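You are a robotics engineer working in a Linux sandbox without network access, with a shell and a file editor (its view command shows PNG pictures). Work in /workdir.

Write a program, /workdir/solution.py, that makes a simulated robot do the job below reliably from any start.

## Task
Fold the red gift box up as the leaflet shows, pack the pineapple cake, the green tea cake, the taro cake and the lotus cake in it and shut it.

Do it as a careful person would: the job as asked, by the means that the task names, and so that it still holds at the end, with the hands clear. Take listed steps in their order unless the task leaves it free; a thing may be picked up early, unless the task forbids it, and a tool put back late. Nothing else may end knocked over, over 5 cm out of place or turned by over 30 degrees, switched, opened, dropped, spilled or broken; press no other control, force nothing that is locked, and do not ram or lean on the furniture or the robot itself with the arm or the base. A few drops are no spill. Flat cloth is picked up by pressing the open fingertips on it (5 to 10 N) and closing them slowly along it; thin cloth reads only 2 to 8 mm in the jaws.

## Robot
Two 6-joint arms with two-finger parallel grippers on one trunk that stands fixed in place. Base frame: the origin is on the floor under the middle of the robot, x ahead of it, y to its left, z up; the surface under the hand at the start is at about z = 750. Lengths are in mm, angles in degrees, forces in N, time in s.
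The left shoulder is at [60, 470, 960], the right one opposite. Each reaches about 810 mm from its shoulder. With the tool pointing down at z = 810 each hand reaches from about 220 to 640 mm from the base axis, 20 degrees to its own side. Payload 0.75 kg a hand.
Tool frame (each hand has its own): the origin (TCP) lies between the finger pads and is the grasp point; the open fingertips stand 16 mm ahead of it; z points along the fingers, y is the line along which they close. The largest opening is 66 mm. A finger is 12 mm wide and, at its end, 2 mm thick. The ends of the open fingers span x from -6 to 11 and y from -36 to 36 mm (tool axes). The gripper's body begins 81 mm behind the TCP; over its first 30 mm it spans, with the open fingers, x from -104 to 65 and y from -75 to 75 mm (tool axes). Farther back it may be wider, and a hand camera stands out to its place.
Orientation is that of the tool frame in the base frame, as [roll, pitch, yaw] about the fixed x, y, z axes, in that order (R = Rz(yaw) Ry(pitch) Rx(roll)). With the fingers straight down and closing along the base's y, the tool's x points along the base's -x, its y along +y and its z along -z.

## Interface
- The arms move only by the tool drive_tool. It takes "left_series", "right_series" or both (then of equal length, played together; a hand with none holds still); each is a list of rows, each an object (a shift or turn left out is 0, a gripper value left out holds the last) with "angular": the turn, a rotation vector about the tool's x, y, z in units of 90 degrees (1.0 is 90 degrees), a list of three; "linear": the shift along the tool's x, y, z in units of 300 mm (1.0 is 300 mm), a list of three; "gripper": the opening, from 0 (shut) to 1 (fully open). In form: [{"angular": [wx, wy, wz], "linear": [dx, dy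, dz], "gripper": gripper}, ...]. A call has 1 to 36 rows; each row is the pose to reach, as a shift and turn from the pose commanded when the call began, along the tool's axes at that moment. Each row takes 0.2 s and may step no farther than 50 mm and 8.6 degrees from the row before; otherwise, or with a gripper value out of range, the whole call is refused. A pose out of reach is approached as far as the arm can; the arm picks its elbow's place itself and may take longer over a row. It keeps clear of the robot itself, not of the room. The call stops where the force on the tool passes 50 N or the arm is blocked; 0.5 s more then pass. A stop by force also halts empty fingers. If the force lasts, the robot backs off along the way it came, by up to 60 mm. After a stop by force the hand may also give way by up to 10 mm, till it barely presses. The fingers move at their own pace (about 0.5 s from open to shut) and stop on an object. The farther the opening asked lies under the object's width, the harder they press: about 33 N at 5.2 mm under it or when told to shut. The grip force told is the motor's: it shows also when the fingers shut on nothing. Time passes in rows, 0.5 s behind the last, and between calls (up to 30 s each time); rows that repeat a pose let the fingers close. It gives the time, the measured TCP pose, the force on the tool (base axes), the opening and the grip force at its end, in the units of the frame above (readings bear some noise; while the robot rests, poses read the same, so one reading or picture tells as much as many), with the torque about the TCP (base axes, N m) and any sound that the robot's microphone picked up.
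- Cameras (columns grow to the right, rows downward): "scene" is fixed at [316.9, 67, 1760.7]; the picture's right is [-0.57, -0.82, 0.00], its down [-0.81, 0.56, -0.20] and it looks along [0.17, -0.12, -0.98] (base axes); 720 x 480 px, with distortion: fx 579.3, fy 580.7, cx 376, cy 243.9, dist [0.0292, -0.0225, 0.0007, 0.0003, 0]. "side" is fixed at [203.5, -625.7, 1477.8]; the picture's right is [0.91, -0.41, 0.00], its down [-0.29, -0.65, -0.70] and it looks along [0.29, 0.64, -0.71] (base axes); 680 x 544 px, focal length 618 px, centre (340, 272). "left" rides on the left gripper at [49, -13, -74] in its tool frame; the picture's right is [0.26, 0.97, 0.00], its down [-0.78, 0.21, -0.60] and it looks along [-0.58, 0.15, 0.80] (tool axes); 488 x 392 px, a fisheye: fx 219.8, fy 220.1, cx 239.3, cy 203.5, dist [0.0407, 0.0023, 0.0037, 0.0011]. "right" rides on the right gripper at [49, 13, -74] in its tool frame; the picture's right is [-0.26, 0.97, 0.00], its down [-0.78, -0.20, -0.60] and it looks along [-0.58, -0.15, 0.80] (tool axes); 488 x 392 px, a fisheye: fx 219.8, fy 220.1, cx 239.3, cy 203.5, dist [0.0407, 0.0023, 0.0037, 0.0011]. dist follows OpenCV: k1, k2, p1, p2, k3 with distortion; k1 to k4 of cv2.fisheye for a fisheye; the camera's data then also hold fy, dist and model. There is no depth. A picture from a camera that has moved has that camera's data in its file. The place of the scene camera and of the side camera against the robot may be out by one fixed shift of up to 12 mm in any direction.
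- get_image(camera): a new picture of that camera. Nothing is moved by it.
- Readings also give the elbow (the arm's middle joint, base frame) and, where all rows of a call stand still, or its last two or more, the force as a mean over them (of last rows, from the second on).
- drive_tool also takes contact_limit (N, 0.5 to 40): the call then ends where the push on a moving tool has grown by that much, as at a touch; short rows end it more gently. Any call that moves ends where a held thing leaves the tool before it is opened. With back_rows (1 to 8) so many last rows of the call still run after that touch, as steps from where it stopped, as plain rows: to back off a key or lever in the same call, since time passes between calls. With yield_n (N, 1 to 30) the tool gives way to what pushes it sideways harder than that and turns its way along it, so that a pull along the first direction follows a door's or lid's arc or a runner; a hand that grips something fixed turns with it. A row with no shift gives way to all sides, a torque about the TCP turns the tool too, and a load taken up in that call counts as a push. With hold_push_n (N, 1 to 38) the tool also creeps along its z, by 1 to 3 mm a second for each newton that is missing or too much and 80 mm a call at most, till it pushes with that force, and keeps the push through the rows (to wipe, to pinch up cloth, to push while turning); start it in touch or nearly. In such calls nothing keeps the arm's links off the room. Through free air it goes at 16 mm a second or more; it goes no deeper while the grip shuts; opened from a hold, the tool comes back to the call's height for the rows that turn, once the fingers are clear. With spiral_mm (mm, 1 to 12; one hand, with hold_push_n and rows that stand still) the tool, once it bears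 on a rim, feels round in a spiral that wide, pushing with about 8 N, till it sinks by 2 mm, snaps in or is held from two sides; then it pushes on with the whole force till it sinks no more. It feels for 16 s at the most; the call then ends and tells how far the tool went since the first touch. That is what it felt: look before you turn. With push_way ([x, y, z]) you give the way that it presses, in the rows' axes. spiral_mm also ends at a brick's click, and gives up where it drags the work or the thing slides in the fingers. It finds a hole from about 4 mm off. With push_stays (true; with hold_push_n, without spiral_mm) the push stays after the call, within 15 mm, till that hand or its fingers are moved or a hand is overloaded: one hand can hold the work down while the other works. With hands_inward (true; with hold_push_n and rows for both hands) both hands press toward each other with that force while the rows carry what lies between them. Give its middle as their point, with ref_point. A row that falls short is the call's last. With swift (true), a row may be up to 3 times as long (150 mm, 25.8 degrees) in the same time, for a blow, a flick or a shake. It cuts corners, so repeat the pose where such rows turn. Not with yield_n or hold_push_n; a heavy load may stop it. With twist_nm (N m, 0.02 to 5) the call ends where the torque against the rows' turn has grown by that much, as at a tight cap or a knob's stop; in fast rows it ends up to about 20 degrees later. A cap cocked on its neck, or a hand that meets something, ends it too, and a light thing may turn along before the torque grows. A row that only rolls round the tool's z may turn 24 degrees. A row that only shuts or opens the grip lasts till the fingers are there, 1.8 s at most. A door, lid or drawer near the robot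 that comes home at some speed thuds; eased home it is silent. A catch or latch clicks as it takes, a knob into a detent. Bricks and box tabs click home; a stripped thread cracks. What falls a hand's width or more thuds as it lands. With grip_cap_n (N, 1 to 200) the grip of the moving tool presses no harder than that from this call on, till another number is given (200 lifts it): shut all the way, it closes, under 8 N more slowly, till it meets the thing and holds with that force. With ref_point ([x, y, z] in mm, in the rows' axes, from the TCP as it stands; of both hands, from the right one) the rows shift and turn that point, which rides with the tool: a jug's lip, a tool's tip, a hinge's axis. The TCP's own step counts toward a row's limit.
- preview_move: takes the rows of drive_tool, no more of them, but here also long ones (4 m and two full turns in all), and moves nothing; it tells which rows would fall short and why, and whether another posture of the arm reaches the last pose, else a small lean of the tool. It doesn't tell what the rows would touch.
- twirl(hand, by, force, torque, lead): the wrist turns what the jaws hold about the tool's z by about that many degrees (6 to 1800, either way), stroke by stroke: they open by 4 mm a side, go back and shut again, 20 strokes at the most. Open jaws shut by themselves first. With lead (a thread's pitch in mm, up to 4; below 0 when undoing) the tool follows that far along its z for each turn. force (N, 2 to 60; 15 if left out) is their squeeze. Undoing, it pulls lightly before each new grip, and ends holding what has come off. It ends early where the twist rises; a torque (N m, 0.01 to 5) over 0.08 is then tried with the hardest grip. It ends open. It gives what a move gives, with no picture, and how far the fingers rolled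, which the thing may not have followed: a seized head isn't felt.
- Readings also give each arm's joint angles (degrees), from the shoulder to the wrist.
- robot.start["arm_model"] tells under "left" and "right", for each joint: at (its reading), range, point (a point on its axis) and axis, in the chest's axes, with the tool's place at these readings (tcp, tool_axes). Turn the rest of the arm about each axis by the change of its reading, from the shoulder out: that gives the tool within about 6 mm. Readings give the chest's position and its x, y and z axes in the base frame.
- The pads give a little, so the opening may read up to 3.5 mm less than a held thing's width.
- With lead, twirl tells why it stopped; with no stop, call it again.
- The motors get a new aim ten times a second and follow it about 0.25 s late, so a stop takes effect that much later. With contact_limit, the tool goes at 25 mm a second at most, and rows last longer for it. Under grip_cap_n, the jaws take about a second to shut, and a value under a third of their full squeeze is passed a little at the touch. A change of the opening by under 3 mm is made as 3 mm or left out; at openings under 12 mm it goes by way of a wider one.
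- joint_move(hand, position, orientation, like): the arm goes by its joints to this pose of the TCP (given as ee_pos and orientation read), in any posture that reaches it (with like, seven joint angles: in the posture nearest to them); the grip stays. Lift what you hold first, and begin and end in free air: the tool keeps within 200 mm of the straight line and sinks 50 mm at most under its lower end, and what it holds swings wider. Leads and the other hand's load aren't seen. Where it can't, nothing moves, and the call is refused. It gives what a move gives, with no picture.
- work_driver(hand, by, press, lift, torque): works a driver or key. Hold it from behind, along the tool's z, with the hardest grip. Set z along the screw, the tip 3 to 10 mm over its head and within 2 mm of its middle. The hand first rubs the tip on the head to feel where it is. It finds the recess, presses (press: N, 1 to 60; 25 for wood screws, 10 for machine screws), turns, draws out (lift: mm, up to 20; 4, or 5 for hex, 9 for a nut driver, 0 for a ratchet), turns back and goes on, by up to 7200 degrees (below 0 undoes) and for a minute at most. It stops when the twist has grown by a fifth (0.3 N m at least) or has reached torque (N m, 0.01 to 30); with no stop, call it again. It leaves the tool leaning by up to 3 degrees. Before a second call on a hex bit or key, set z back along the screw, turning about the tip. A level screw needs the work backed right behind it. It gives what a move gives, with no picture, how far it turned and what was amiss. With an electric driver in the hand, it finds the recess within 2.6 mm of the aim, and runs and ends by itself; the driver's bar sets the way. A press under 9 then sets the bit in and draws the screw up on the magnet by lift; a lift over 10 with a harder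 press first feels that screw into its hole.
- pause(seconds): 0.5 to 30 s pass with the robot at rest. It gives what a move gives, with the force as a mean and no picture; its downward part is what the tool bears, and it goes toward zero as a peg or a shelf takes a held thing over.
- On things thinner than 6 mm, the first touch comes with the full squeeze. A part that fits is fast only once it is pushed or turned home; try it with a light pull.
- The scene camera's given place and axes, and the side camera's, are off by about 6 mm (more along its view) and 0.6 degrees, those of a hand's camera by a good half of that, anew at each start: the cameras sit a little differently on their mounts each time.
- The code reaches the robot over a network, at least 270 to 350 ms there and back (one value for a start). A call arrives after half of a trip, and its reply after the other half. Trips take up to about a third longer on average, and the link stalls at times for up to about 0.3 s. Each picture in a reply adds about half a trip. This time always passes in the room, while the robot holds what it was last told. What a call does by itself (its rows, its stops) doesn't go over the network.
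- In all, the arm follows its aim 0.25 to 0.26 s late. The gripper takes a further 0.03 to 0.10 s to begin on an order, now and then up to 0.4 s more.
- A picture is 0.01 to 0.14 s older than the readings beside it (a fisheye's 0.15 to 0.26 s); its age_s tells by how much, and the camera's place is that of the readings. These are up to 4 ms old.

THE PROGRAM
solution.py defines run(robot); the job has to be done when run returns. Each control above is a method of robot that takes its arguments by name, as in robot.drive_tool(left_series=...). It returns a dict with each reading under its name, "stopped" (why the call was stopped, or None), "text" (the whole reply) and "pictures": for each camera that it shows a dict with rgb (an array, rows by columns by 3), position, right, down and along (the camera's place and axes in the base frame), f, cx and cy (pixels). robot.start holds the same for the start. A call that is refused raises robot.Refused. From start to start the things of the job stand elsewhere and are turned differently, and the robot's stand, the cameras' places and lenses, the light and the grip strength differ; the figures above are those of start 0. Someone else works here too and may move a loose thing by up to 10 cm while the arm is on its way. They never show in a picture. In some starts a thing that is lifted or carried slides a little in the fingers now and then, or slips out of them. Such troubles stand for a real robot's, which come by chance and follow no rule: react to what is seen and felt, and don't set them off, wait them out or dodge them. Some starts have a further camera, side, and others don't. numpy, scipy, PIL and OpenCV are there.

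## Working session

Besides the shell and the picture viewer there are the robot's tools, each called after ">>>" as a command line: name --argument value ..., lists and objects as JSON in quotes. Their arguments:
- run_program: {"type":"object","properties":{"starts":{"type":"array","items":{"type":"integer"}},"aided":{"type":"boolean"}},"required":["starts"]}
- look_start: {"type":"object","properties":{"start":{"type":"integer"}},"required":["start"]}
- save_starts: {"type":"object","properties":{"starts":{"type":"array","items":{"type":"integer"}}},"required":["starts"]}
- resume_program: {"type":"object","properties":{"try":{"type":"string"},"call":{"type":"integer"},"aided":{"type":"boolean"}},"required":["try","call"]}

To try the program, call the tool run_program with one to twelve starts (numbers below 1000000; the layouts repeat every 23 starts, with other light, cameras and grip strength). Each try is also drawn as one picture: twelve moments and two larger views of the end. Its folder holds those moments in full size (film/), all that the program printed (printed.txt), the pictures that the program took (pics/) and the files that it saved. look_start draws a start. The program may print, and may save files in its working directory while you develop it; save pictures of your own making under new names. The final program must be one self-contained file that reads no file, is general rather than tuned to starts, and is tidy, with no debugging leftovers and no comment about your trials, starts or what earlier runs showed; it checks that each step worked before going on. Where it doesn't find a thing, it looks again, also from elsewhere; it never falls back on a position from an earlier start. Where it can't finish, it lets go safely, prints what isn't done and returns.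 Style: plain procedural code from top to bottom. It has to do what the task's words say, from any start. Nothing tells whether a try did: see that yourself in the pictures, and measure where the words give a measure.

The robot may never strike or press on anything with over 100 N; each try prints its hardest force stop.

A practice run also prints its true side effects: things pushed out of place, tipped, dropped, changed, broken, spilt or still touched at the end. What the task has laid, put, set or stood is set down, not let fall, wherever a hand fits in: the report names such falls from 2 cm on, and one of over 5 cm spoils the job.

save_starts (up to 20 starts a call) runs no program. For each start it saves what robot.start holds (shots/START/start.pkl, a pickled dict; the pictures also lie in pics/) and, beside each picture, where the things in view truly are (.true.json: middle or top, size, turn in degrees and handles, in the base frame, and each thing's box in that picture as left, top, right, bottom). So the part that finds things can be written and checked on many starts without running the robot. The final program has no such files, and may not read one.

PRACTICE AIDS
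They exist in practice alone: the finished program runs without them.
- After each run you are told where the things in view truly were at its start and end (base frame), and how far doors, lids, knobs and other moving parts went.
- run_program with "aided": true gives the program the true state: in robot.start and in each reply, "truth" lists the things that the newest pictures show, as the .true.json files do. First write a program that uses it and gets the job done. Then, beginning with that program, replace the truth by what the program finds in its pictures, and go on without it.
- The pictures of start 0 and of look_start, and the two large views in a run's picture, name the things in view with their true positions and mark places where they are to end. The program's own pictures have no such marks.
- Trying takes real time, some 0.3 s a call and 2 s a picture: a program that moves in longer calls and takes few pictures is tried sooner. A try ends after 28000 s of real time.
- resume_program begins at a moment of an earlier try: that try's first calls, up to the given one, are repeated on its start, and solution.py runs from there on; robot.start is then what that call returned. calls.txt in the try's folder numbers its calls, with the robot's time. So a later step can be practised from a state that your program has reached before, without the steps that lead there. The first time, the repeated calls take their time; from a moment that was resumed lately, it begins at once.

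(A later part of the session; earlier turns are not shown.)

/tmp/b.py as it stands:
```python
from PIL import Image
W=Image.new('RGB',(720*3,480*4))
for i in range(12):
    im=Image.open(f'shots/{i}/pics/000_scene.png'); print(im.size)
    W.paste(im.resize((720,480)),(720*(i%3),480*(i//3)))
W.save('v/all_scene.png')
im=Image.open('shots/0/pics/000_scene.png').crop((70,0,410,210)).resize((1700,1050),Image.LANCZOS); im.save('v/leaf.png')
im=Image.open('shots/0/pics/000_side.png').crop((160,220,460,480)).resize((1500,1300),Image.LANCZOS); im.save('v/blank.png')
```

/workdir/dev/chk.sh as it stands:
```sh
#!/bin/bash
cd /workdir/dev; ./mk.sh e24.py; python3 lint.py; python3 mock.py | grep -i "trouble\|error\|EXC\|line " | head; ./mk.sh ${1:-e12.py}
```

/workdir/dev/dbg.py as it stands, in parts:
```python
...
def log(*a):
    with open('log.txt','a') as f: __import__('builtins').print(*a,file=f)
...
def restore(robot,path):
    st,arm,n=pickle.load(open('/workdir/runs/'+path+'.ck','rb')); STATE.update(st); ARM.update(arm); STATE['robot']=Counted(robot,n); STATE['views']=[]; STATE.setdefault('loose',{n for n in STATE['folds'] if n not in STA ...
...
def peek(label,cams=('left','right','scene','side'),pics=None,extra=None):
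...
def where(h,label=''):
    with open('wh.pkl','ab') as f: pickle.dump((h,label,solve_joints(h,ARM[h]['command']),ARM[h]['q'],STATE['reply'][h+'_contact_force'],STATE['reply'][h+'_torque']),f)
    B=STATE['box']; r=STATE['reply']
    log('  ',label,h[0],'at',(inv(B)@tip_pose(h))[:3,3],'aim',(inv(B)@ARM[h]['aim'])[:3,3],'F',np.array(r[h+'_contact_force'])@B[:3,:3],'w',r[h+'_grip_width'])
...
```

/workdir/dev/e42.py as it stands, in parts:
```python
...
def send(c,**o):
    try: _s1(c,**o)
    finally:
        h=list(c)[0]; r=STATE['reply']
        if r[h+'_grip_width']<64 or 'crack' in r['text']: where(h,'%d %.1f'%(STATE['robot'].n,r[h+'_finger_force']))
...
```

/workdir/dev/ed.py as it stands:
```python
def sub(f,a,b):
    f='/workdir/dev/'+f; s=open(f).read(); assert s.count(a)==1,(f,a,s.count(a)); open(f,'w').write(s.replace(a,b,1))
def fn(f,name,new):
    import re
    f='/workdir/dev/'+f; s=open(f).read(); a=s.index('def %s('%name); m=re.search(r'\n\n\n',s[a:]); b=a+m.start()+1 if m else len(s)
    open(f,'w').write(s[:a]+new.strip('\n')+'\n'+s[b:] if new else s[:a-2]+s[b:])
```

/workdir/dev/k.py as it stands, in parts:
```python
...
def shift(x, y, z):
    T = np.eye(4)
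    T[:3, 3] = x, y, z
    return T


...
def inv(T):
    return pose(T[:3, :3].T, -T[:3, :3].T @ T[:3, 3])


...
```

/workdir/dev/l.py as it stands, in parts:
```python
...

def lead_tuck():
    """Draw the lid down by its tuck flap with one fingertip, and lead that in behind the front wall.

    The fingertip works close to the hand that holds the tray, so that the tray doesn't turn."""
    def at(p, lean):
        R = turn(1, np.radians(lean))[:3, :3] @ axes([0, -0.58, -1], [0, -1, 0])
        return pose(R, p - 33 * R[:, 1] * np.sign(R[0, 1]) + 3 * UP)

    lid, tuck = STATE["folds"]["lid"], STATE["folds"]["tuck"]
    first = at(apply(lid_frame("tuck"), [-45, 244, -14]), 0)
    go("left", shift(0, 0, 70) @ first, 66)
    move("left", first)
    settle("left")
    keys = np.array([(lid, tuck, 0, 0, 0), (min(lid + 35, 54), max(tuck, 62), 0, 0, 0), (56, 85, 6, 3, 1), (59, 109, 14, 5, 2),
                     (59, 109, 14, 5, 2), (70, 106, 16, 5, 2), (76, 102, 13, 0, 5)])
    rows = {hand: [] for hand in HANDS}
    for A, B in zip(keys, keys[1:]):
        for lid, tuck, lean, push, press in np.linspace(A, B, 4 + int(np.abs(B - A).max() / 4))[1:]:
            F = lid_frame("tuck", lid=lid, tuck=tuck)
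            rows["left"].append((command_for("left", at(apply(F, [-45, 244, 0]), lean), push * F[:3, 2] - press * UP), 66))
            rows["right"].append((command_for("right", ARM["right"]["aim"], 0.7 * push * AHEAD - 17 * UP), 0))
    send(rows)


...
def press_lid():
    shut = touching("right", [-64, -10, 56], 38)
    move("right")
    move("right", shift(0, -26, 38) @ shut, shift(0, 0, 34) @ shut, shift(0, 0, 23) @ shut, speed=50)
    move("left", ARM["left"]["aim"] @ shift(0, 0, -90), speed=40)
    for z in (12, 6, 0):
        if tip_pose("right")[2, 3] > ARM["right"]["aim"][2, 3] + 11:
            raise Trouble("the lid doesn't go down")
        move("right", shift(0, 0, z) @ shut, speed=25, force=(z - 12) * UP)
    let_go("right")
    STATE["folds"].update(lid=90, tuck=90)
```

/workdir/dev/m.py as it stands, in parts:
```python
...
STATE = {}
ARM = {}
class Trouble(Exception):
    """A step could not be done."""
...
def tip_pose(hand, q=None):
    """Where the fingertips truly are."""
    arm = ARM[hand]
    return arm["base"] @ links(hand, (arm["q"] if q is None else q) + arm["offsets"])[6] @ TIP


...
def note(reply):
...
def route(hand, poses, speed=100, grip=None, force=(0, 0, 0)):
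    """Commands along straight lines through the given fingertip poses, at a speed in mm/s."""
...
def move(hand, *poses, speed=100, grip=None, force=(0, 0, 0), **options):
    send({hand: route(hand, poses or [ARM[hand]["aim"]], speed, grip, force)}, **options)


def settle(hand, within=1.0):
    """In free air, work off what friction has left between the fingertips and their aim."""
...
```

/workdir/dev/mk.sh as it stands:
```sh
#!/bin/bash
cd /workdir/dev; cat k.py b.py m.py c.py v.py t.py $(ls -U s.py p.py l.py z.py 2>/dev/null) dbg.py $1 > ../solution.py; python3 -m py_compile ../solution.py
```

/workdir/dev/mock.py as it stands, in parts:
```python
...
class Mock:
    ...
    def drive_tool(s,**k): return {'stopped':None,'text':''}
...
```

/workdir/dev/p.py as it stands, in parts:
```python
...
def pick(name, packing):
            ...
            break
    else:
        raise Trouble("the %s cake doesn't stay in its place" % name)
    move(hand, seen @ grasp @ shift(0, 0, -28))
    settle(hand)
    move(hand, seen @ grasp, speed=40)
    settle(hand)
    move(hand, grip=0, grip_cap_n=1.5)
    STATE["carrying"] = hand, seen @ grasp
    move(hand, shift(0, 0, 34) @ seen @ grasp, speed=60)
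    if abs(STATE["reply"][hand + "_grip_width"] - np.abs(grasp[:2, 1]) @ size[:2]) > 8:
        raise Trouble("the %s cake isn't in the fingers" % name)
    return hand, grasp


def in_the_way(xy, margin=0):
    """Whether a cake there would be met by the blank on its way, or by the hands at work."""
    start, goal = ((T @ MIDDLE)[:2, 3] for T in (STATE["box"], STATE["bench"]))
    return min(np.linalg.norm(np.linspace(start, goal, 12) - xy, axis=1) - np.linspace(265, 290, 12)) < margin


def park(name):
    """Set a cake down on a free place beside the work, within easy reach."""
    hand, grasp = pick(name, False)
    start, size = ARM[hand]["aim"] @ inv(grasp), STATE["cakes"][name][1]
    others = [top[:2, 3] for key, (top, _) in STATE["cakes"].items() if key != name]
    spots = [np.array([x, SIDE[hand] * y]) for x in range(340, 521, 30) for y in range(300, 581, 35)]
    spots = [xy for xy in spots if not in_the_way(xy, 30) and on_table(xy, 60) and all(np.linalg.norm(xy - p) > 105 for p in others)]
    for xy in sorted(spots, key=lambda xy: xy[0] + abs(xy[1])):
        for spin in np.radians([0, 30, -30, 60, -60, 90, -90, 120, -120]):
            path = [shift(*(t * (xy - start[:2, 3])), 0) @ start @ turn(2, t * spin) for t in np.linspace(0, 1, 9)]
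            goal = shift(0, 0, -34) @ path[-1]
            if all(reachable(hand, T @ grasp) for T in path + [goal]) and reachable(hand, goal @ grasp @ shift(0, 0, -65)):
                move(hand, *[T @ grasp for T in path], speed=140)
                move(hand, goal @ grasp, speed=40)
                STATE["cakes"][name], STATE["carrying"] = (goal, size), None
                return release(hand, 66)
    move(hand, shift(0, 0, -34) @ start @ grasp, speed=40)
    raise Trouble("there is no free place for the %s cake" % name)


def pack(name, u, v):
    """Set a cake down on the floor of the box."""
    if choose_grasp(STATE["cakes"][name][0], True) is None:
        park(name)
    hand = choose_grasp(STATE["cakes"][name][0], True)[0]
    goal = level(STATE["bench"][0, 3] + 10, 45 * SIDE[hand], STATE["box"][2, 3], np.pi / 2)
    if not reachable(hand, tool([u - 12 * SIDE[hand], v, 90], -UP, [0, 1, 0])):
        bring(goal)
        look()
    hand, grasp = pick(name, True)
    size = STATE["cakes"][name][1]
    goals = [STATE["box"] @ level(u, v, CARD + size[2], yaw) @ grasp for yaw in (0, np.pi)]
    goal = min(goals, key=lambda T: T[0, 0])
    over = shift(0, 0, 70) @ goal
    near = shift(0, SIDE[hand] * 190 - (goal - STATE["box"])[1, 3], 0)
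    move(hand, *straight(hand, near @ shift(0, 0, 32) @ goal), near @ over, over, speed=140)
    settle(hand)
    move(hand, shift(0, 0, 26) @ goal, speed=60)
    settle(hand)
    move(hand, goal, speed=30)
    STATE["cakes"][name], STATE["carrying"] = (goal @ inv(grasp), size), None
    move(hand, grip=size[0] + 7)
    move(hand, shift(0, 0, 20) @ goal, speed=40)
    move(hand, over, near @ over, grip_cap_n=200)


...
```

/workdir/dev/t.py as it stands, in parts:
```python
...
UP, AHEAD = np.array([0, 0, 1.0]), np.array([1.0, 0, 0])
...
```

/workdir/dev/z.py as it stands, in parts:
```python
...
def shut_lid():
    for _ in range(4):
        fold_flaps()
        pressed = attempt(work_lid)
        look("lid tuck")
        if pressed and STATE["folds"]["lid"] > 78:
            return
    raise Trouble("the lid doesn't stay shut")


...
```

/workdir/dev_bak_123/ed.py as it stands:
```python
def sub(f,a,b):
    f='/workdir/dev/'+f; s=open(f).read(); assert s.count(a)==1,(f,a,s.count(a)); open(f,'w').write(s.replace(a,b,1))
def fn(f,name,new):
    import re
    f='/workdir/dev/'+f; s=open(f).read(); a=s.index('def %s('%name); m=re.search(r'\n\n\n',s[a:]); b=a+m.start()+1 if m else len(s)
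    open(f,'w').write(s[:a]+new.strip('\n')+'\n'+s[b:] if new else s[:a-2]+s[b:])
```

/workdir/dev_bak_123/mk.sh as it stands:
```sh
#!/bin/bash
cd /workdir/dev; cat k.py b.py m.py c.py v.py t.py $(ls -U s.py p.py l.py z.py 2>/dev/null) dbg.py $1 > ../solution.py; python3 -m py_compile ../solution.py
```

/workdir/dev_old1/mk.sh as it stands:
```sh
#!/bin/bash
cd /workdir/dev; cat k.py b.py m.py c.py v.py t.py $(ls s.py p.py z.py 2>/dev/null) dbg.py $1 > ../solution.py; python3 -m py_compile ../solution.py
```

View /workdir/v/m.png

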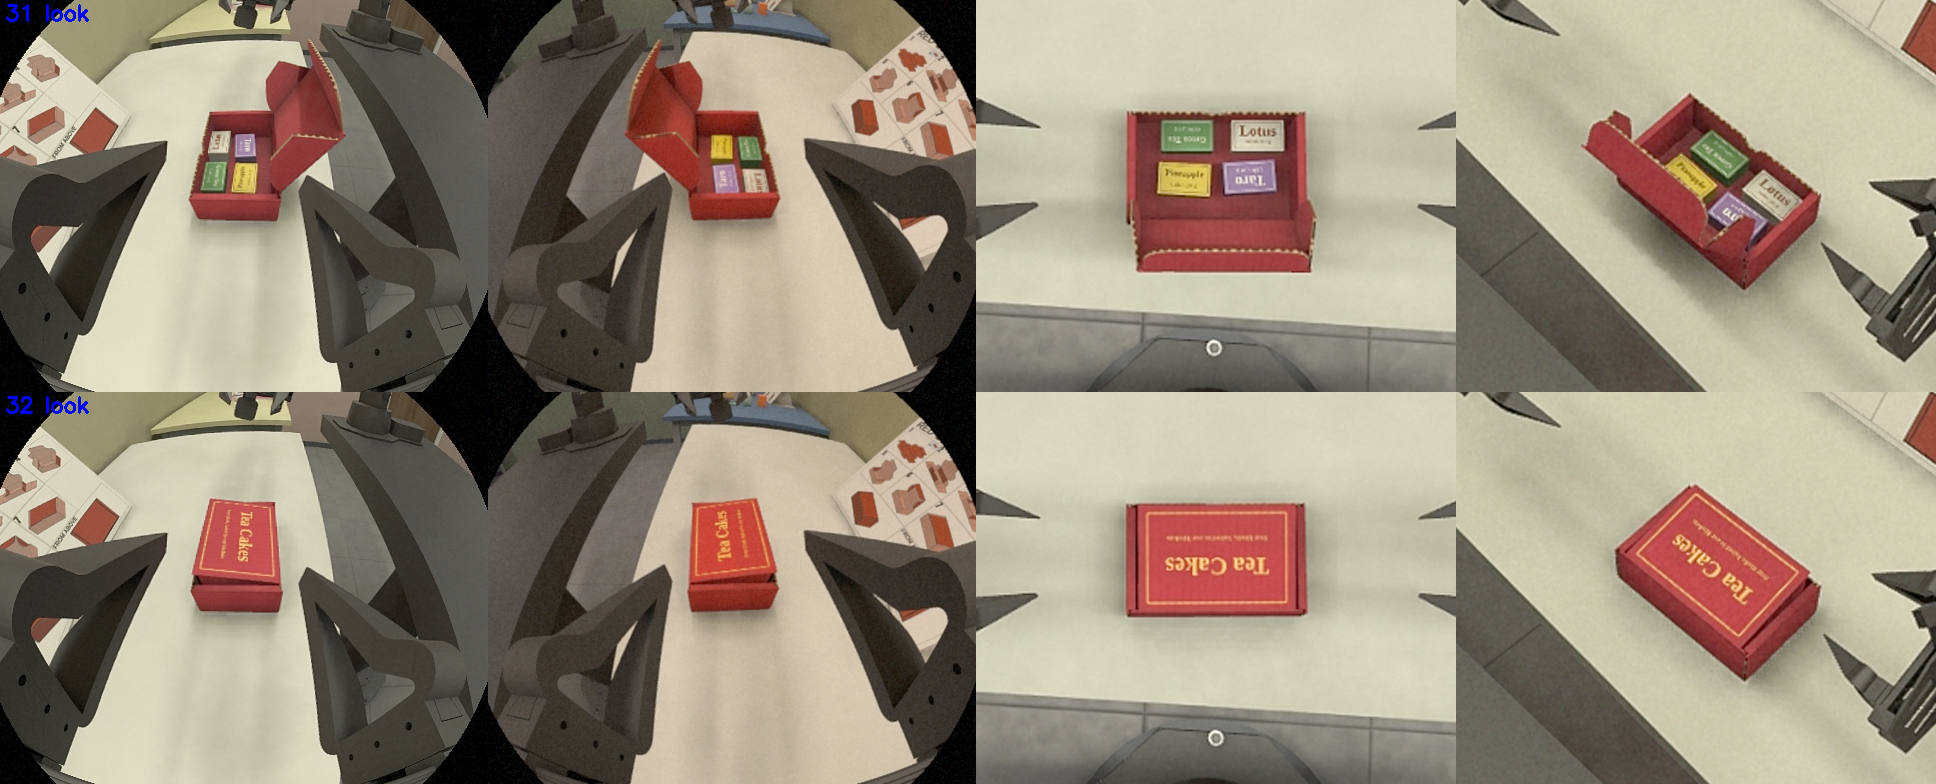

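```bash
cd /workdir/dev && cat > e43.py <<'EOF'
def main(robot):
    restore(robot,'127_start1012/54'); note(robot.start)
    log(robot.start['text'])
    peek('a',('right','scene','side')); log([t for n,t in STATE['robot'].truth.items() if 'taro' in n])
    r=STATE['robot'].pause(seconds=2); log(r['right_grip_width'],r['right_finger_force'])
    r=STATE['robot'].drive_tool(right_series=[{'gripper':1}]*2); log(r['right_grip_width'],r['right_finger_force'],r['right_ee_pos'])
EOF
./mk.sh e43.py && echo built
```

```text
built
```

>>> resume_program --try "127_start1012" --call 72 --aided true

```text
start 1012: the program ran to its end; ended at 144 s after 5 calls; force stops 0; side effects: cake taro broken; picture: runs/132_start1012/film.png
truly, at the start (base frame, mm): red gift box middle [452.0, -95.0, 751.0], turned 48.0 degrees; pineapple cake middle [509.0, 319.0, 761.0], turned 73.0 degrees; red gift box inside top [449.0, -92.0, 753.0], turned 48.0 degrees; green tea cake middle [607.0, 136.0, 761.0], turned 119.0 degrees; taro cake middle [537.0, -279.0, 761.0], turned -132.0 degrees; lotus cake middle [505.0, -383.0, 761.0], turned -37.0 degrees; red gift box left wall top middle [355.0, -203.0, 751.0], turned to 0.0 degrees (shut 90.0, open 0.0); red gift box left inner wall middle [336.0, -225.0, 751.0], turned to 0.0 degrees (shut 90.0, open 0.0); red gift box left outer wall middle [375.0, -180.0, 751.0], turned to -0.0 degrees (shut 90.0, open 0.0); red gift box left front ear middle [439.0, -228.0, 751.0], turned to -0.0 degrees (shut 90.0, open 0.0); red gift box tuck flap middle [277.0, 62.0, 751.0], turned to -0.0 degrees (shut 90.0, open 0.0); red gift box left back ear middle [321.0, -123.0, 751.0], turned to 0.0 degrees (shut 90.0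, open 0.0); red gift box lid middle [333.0, 12.0, 751.0], turned to -0.0 degrees (shut 90.0, open 0.0); red gift box front wall middle [512.0, -148.0, 751.0], turned to 0.0 degrees (shut 90.0, open 0.0); red gift box right lid wing middle [397.0, 84.0, 751.0], turned to 0.0 degrees (shut 90.0, open 0.0); red gift box left lid wing middle [268.0, -59.0, 751.0], turned to 0.0 degrees (shut 90.0, open 0.0)
truly, at the end (base frame, mm): red gift box middle [452.0, -95.0, 751.0], turned 48.0 degrees; pineapple cake middle [509.0, 319.0, 761.0], turned 73.0 degrees; red gift box inside top [449.0, -92.0, 753.0], turned 48.0 degrees; green tea cake middle [607.0, 136.0, 761.0], turned 119.0 degrees; taro cake middle [338.0, -374.0, 761.0], turned -131.0 degrees; lotus cake middle [505.0, -383.0, 761.0], turned -37.0 degrees; red gift box left inner wall middle [336.0, -225.0, 751.0], turned to 0.0 degrees (shut 90.0, open 0.0); red gift box left wall top middle [355.0, -203.0, 751.0], turned to 0.0 degrees (shut 90.0, open 0.0); red gift box left front ear middle [439.0, -228.0, 751.0], turned to -0.0 degrees (shut 90.0, open 0.0); red gift box left outer wall middle [375.0, -180.0, 751.0], turned to -0.0 degrees (shut 90.0, open 0.0); red gift box left back ear middle [321.0, -123.0, 751.0], turned to 0.0 degrees (shut 90.0, open 0.0); red gift box front wall middle [512.0, -148.0, 751.0], turned to 0.0 degrees (shut 90.0, open 0.0); red gift box left lid wing middle [268.0, -59.0, 751.0], turned to 0.0 degrees (shut 90.0, open 0.0); red gift box back wall middle [392.0, -41.0, 751.0], turned to -0.0 degrees (shut 90.0, open 0.0); red gift box lid middle [333.0, 12.0, 751.0], turned to -0.0 degrees (shut 90.0, open 0.0); red gift box right front ear middle [583.0, -67.0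, 751.0], turned to -0.0 degrees (shut 90.0, open 0.0)
truly, parts that move: red gift box left wall top turns from 90 (shut) to 0 (open) degrees: 0 at the start, 0 to 0 on the way, 0 at the end; red gift box left inner wall turns from 90 (shut) to 0 (open) degrees: 0 at the start, 0 to 0 on the way, 0 at the end; red gift box left outer wall turns from 90 (shut) to 0 (open) degrees: -0 at the start, -0 to -0 on the way, -0 at the end; red gift box left front ear turns from 90 (shut) to 0 (open) degrees: -0 at the start, -0 to -0 on the way, -0 at the end; red gift box tuck flap turns from 90 (shut) to 0 (open) degrees: -0 at the start, -0 to -0 on the way, -0 at the end; red gift box left back ear turns from 90 (shut) to 0 (open) degrees: 0 at the start, 0 to 0 on the way, 0 at the end; red gift box lid turns from 90 (shut) to 0 (open) degrees: -0 at the start, -0 to -0 on the way, -0 at the end; red gift box front wall turns from 90 (shut) to 0 (open) degrees: 0 at the start, 0 to 0 on the way, 0 at the end
```

```bash
cd /workdir/dev && grep -v "^left\|^chest" ../runs/132_start1012/log.txt | cut -c1-200
```

```text
clock: 138.0
right_ee_pos: [339.2, -374.1, 773.7]
right_orientation: [-178.4, 1.3, 141.5]
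right_contact_force: [-2.3, -1.9, 11.6]
right_torque: [-0.03, 0.07, 0.04]
right_grip_width: 51.1
right_finger_force: 9.3
right_joint angles: [20.2, 16.6, 0.0, 132.3, -3.6, 31.7, 61.8]
right_elbow: [194.2, -421.1, 1229.9]
right joints allow a turn about the tool's z of: [110.0, -230.0]
#0 a:  | box 452 -95 751 48 t0
[{'name': 'taro cake', 'centre': [338.0, -374.0, 761.0], 'size': [54.0, 33.0, 22.0], 'yaw': -131.0, 'tilt': 0, 'foot_top_z': [750.0, 772.0]}]
47.3 3.7
65.9 0.1 [337.9, -374.5, 771.3]
CHECKPOINT end call 59
```

```bash
cd /workdir/dev && python3 - <<'EOF'
from ed import *
sub('p.py','''def in_the_way(xy''','''def set_down(hand, T, grip):
    """Lower a cake to a pose and open as it arrives, so that the fingers never bear down on it."""
    move(hand, shift(0, 0, 26) @ T, speed=60)
    settle(hand)
    STATE["carrying"], low = None, shift(0, 0, 2.5) @ T
    send({hand: route(hand, [low], 24) + route(hand, [low], grip=grip)})


def in_the_way(xy''')
sub('p.py','''                move(hand, goal @ grasp, speed=40)
                STATE["cakes"][name], STATE["carrying"] = (goal, size), None
''','''                set_down(hand, goal @ grasp, 66)
                STATE["cakes"][name] = goal, size
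''')
sub('p.py','''    move(hand, shift(0, 0, -34) @ start @ grasp, speed=40)
''','')
sub('p.py','''    move(hand, shift(0, 0, 26) @ goal, speed=60)
    settle(hand)
    move(hand, goal, speed=30)
    STATE["cakes"][name], STATE["carrying"] = (goal @ inv(grasp), size), None
    move(hand, grip=size[0] + 7)
''','''    set_down(hand, goal, size[0] + 7)
    STATE["cakes"][name] = goal @ inv(grasp), size
''')
sub('p.py','STATE["carrying"] = hand, seen @ grasp','STATE["carrying"] = hand, shift(0, 0, 4) @ seen @ grasp')
sub('l.py','''    lead_tuck()
    press_lid()''','''    if STATE["folds"]["lid"] < 68:
        lead_tuck()
    press_lid()''')
sub('z.py','STATE["folds"]["lid"] > 78','STATE["folds"]["lid"] + STATE["folds"]["back"] > 176')
EOF
for d in ../runs/110_* ../runs/116_start100[12] ../runs/109_*; do grep "^look" $d/log.txt | tail -1 | sed 's/ [a-z]*[+-]=[0-9]*//g; s/box.*moved//' ; done; ./chk.sh && echo built
```

```text
look 0.57 (2s)  [-1.   8.7  1.1] back=91 front=91 lid=84 tuck=84
look 0.59 (2s)  [-0.4  6.2  0.4] back=91 front=91 lid=85 tuck=81
look 0.54 (2s)  [-0.7  6.8 -0.5] back=91 front=91 lid=85 tuck=81
look 0.63 (3s)  [1.3 2.9 0.4] back=91 front=91 lid=84 tuck=82
look 0.73 (1s)  [-0.9 -1.2 -0.5] back=89 front=91 lid=-48 tuck=-5
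look 0.61 (2s)  [0.5 8.2 1.8] back=91 front=91 lid=85 tuck=85
look 0.67 (3s)  [ 4.2 11.8  6.8] back=91 front=90 lid=85 tuck=81
look 0.55 (3s)  [-0.   6.3 -1.4] back=91 front=91 lid=85 tuck=100
look 0.63 (2s)  [0.3 6.1 0.9] back=91 front=91 lid=86 tuck=82
look 0.63 (3s)  [1.7 3.1 0. ] back=91 front=91 lid=85 tuck=85
look 0.57 (2s)  [1.1 4.8 2. ] back=91 front=91 lid=85 tuck=85
look 0.55 (3s)  [2.  2.8 0.2] back=91 front=91 lid=84 tuck=99
undefined set() unused set()
built
```

```bash
cd /workdir/dev && python3 - <<'EOF'
from ed import *
sub('z.py','STATE["folds"]["lid"] + STATE["folds"]["back"] > 176','STATE["folds"]["lid"] > 81')
sub('l.py','''    for z in (12, 6, 0):
        if tip_pose("right")[2, 3] > ARM["right"]["aim"][2, 3] + 11:
            raise Trouble("the lid doesn't go down")
        move("right", shift(0, 0, z) @ shut, speed=25, force=(z - 12) * UP)
''','''    for z, highest in ((12, 23), (6, 17), (0, 6)):
        move("right", shift(0, 0, z) @ shut, speed=25, force=(z - 12) * UP)
        if (tip_pose("right") - shut)[2, 3] > highest:
            raise Trouble("the lid doesn't go down")
''')
EOF
cat >> dbg.py <<'EOF'
_lg=let_go
def let_go(h,*a):
    if traceback.extract_stack()[-2].name=='press_lid': where(h,'lid')
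    _lg(h,*a)
EOF
./chk.sh && echo built
```

```text
undefined set() unused set()
built
```

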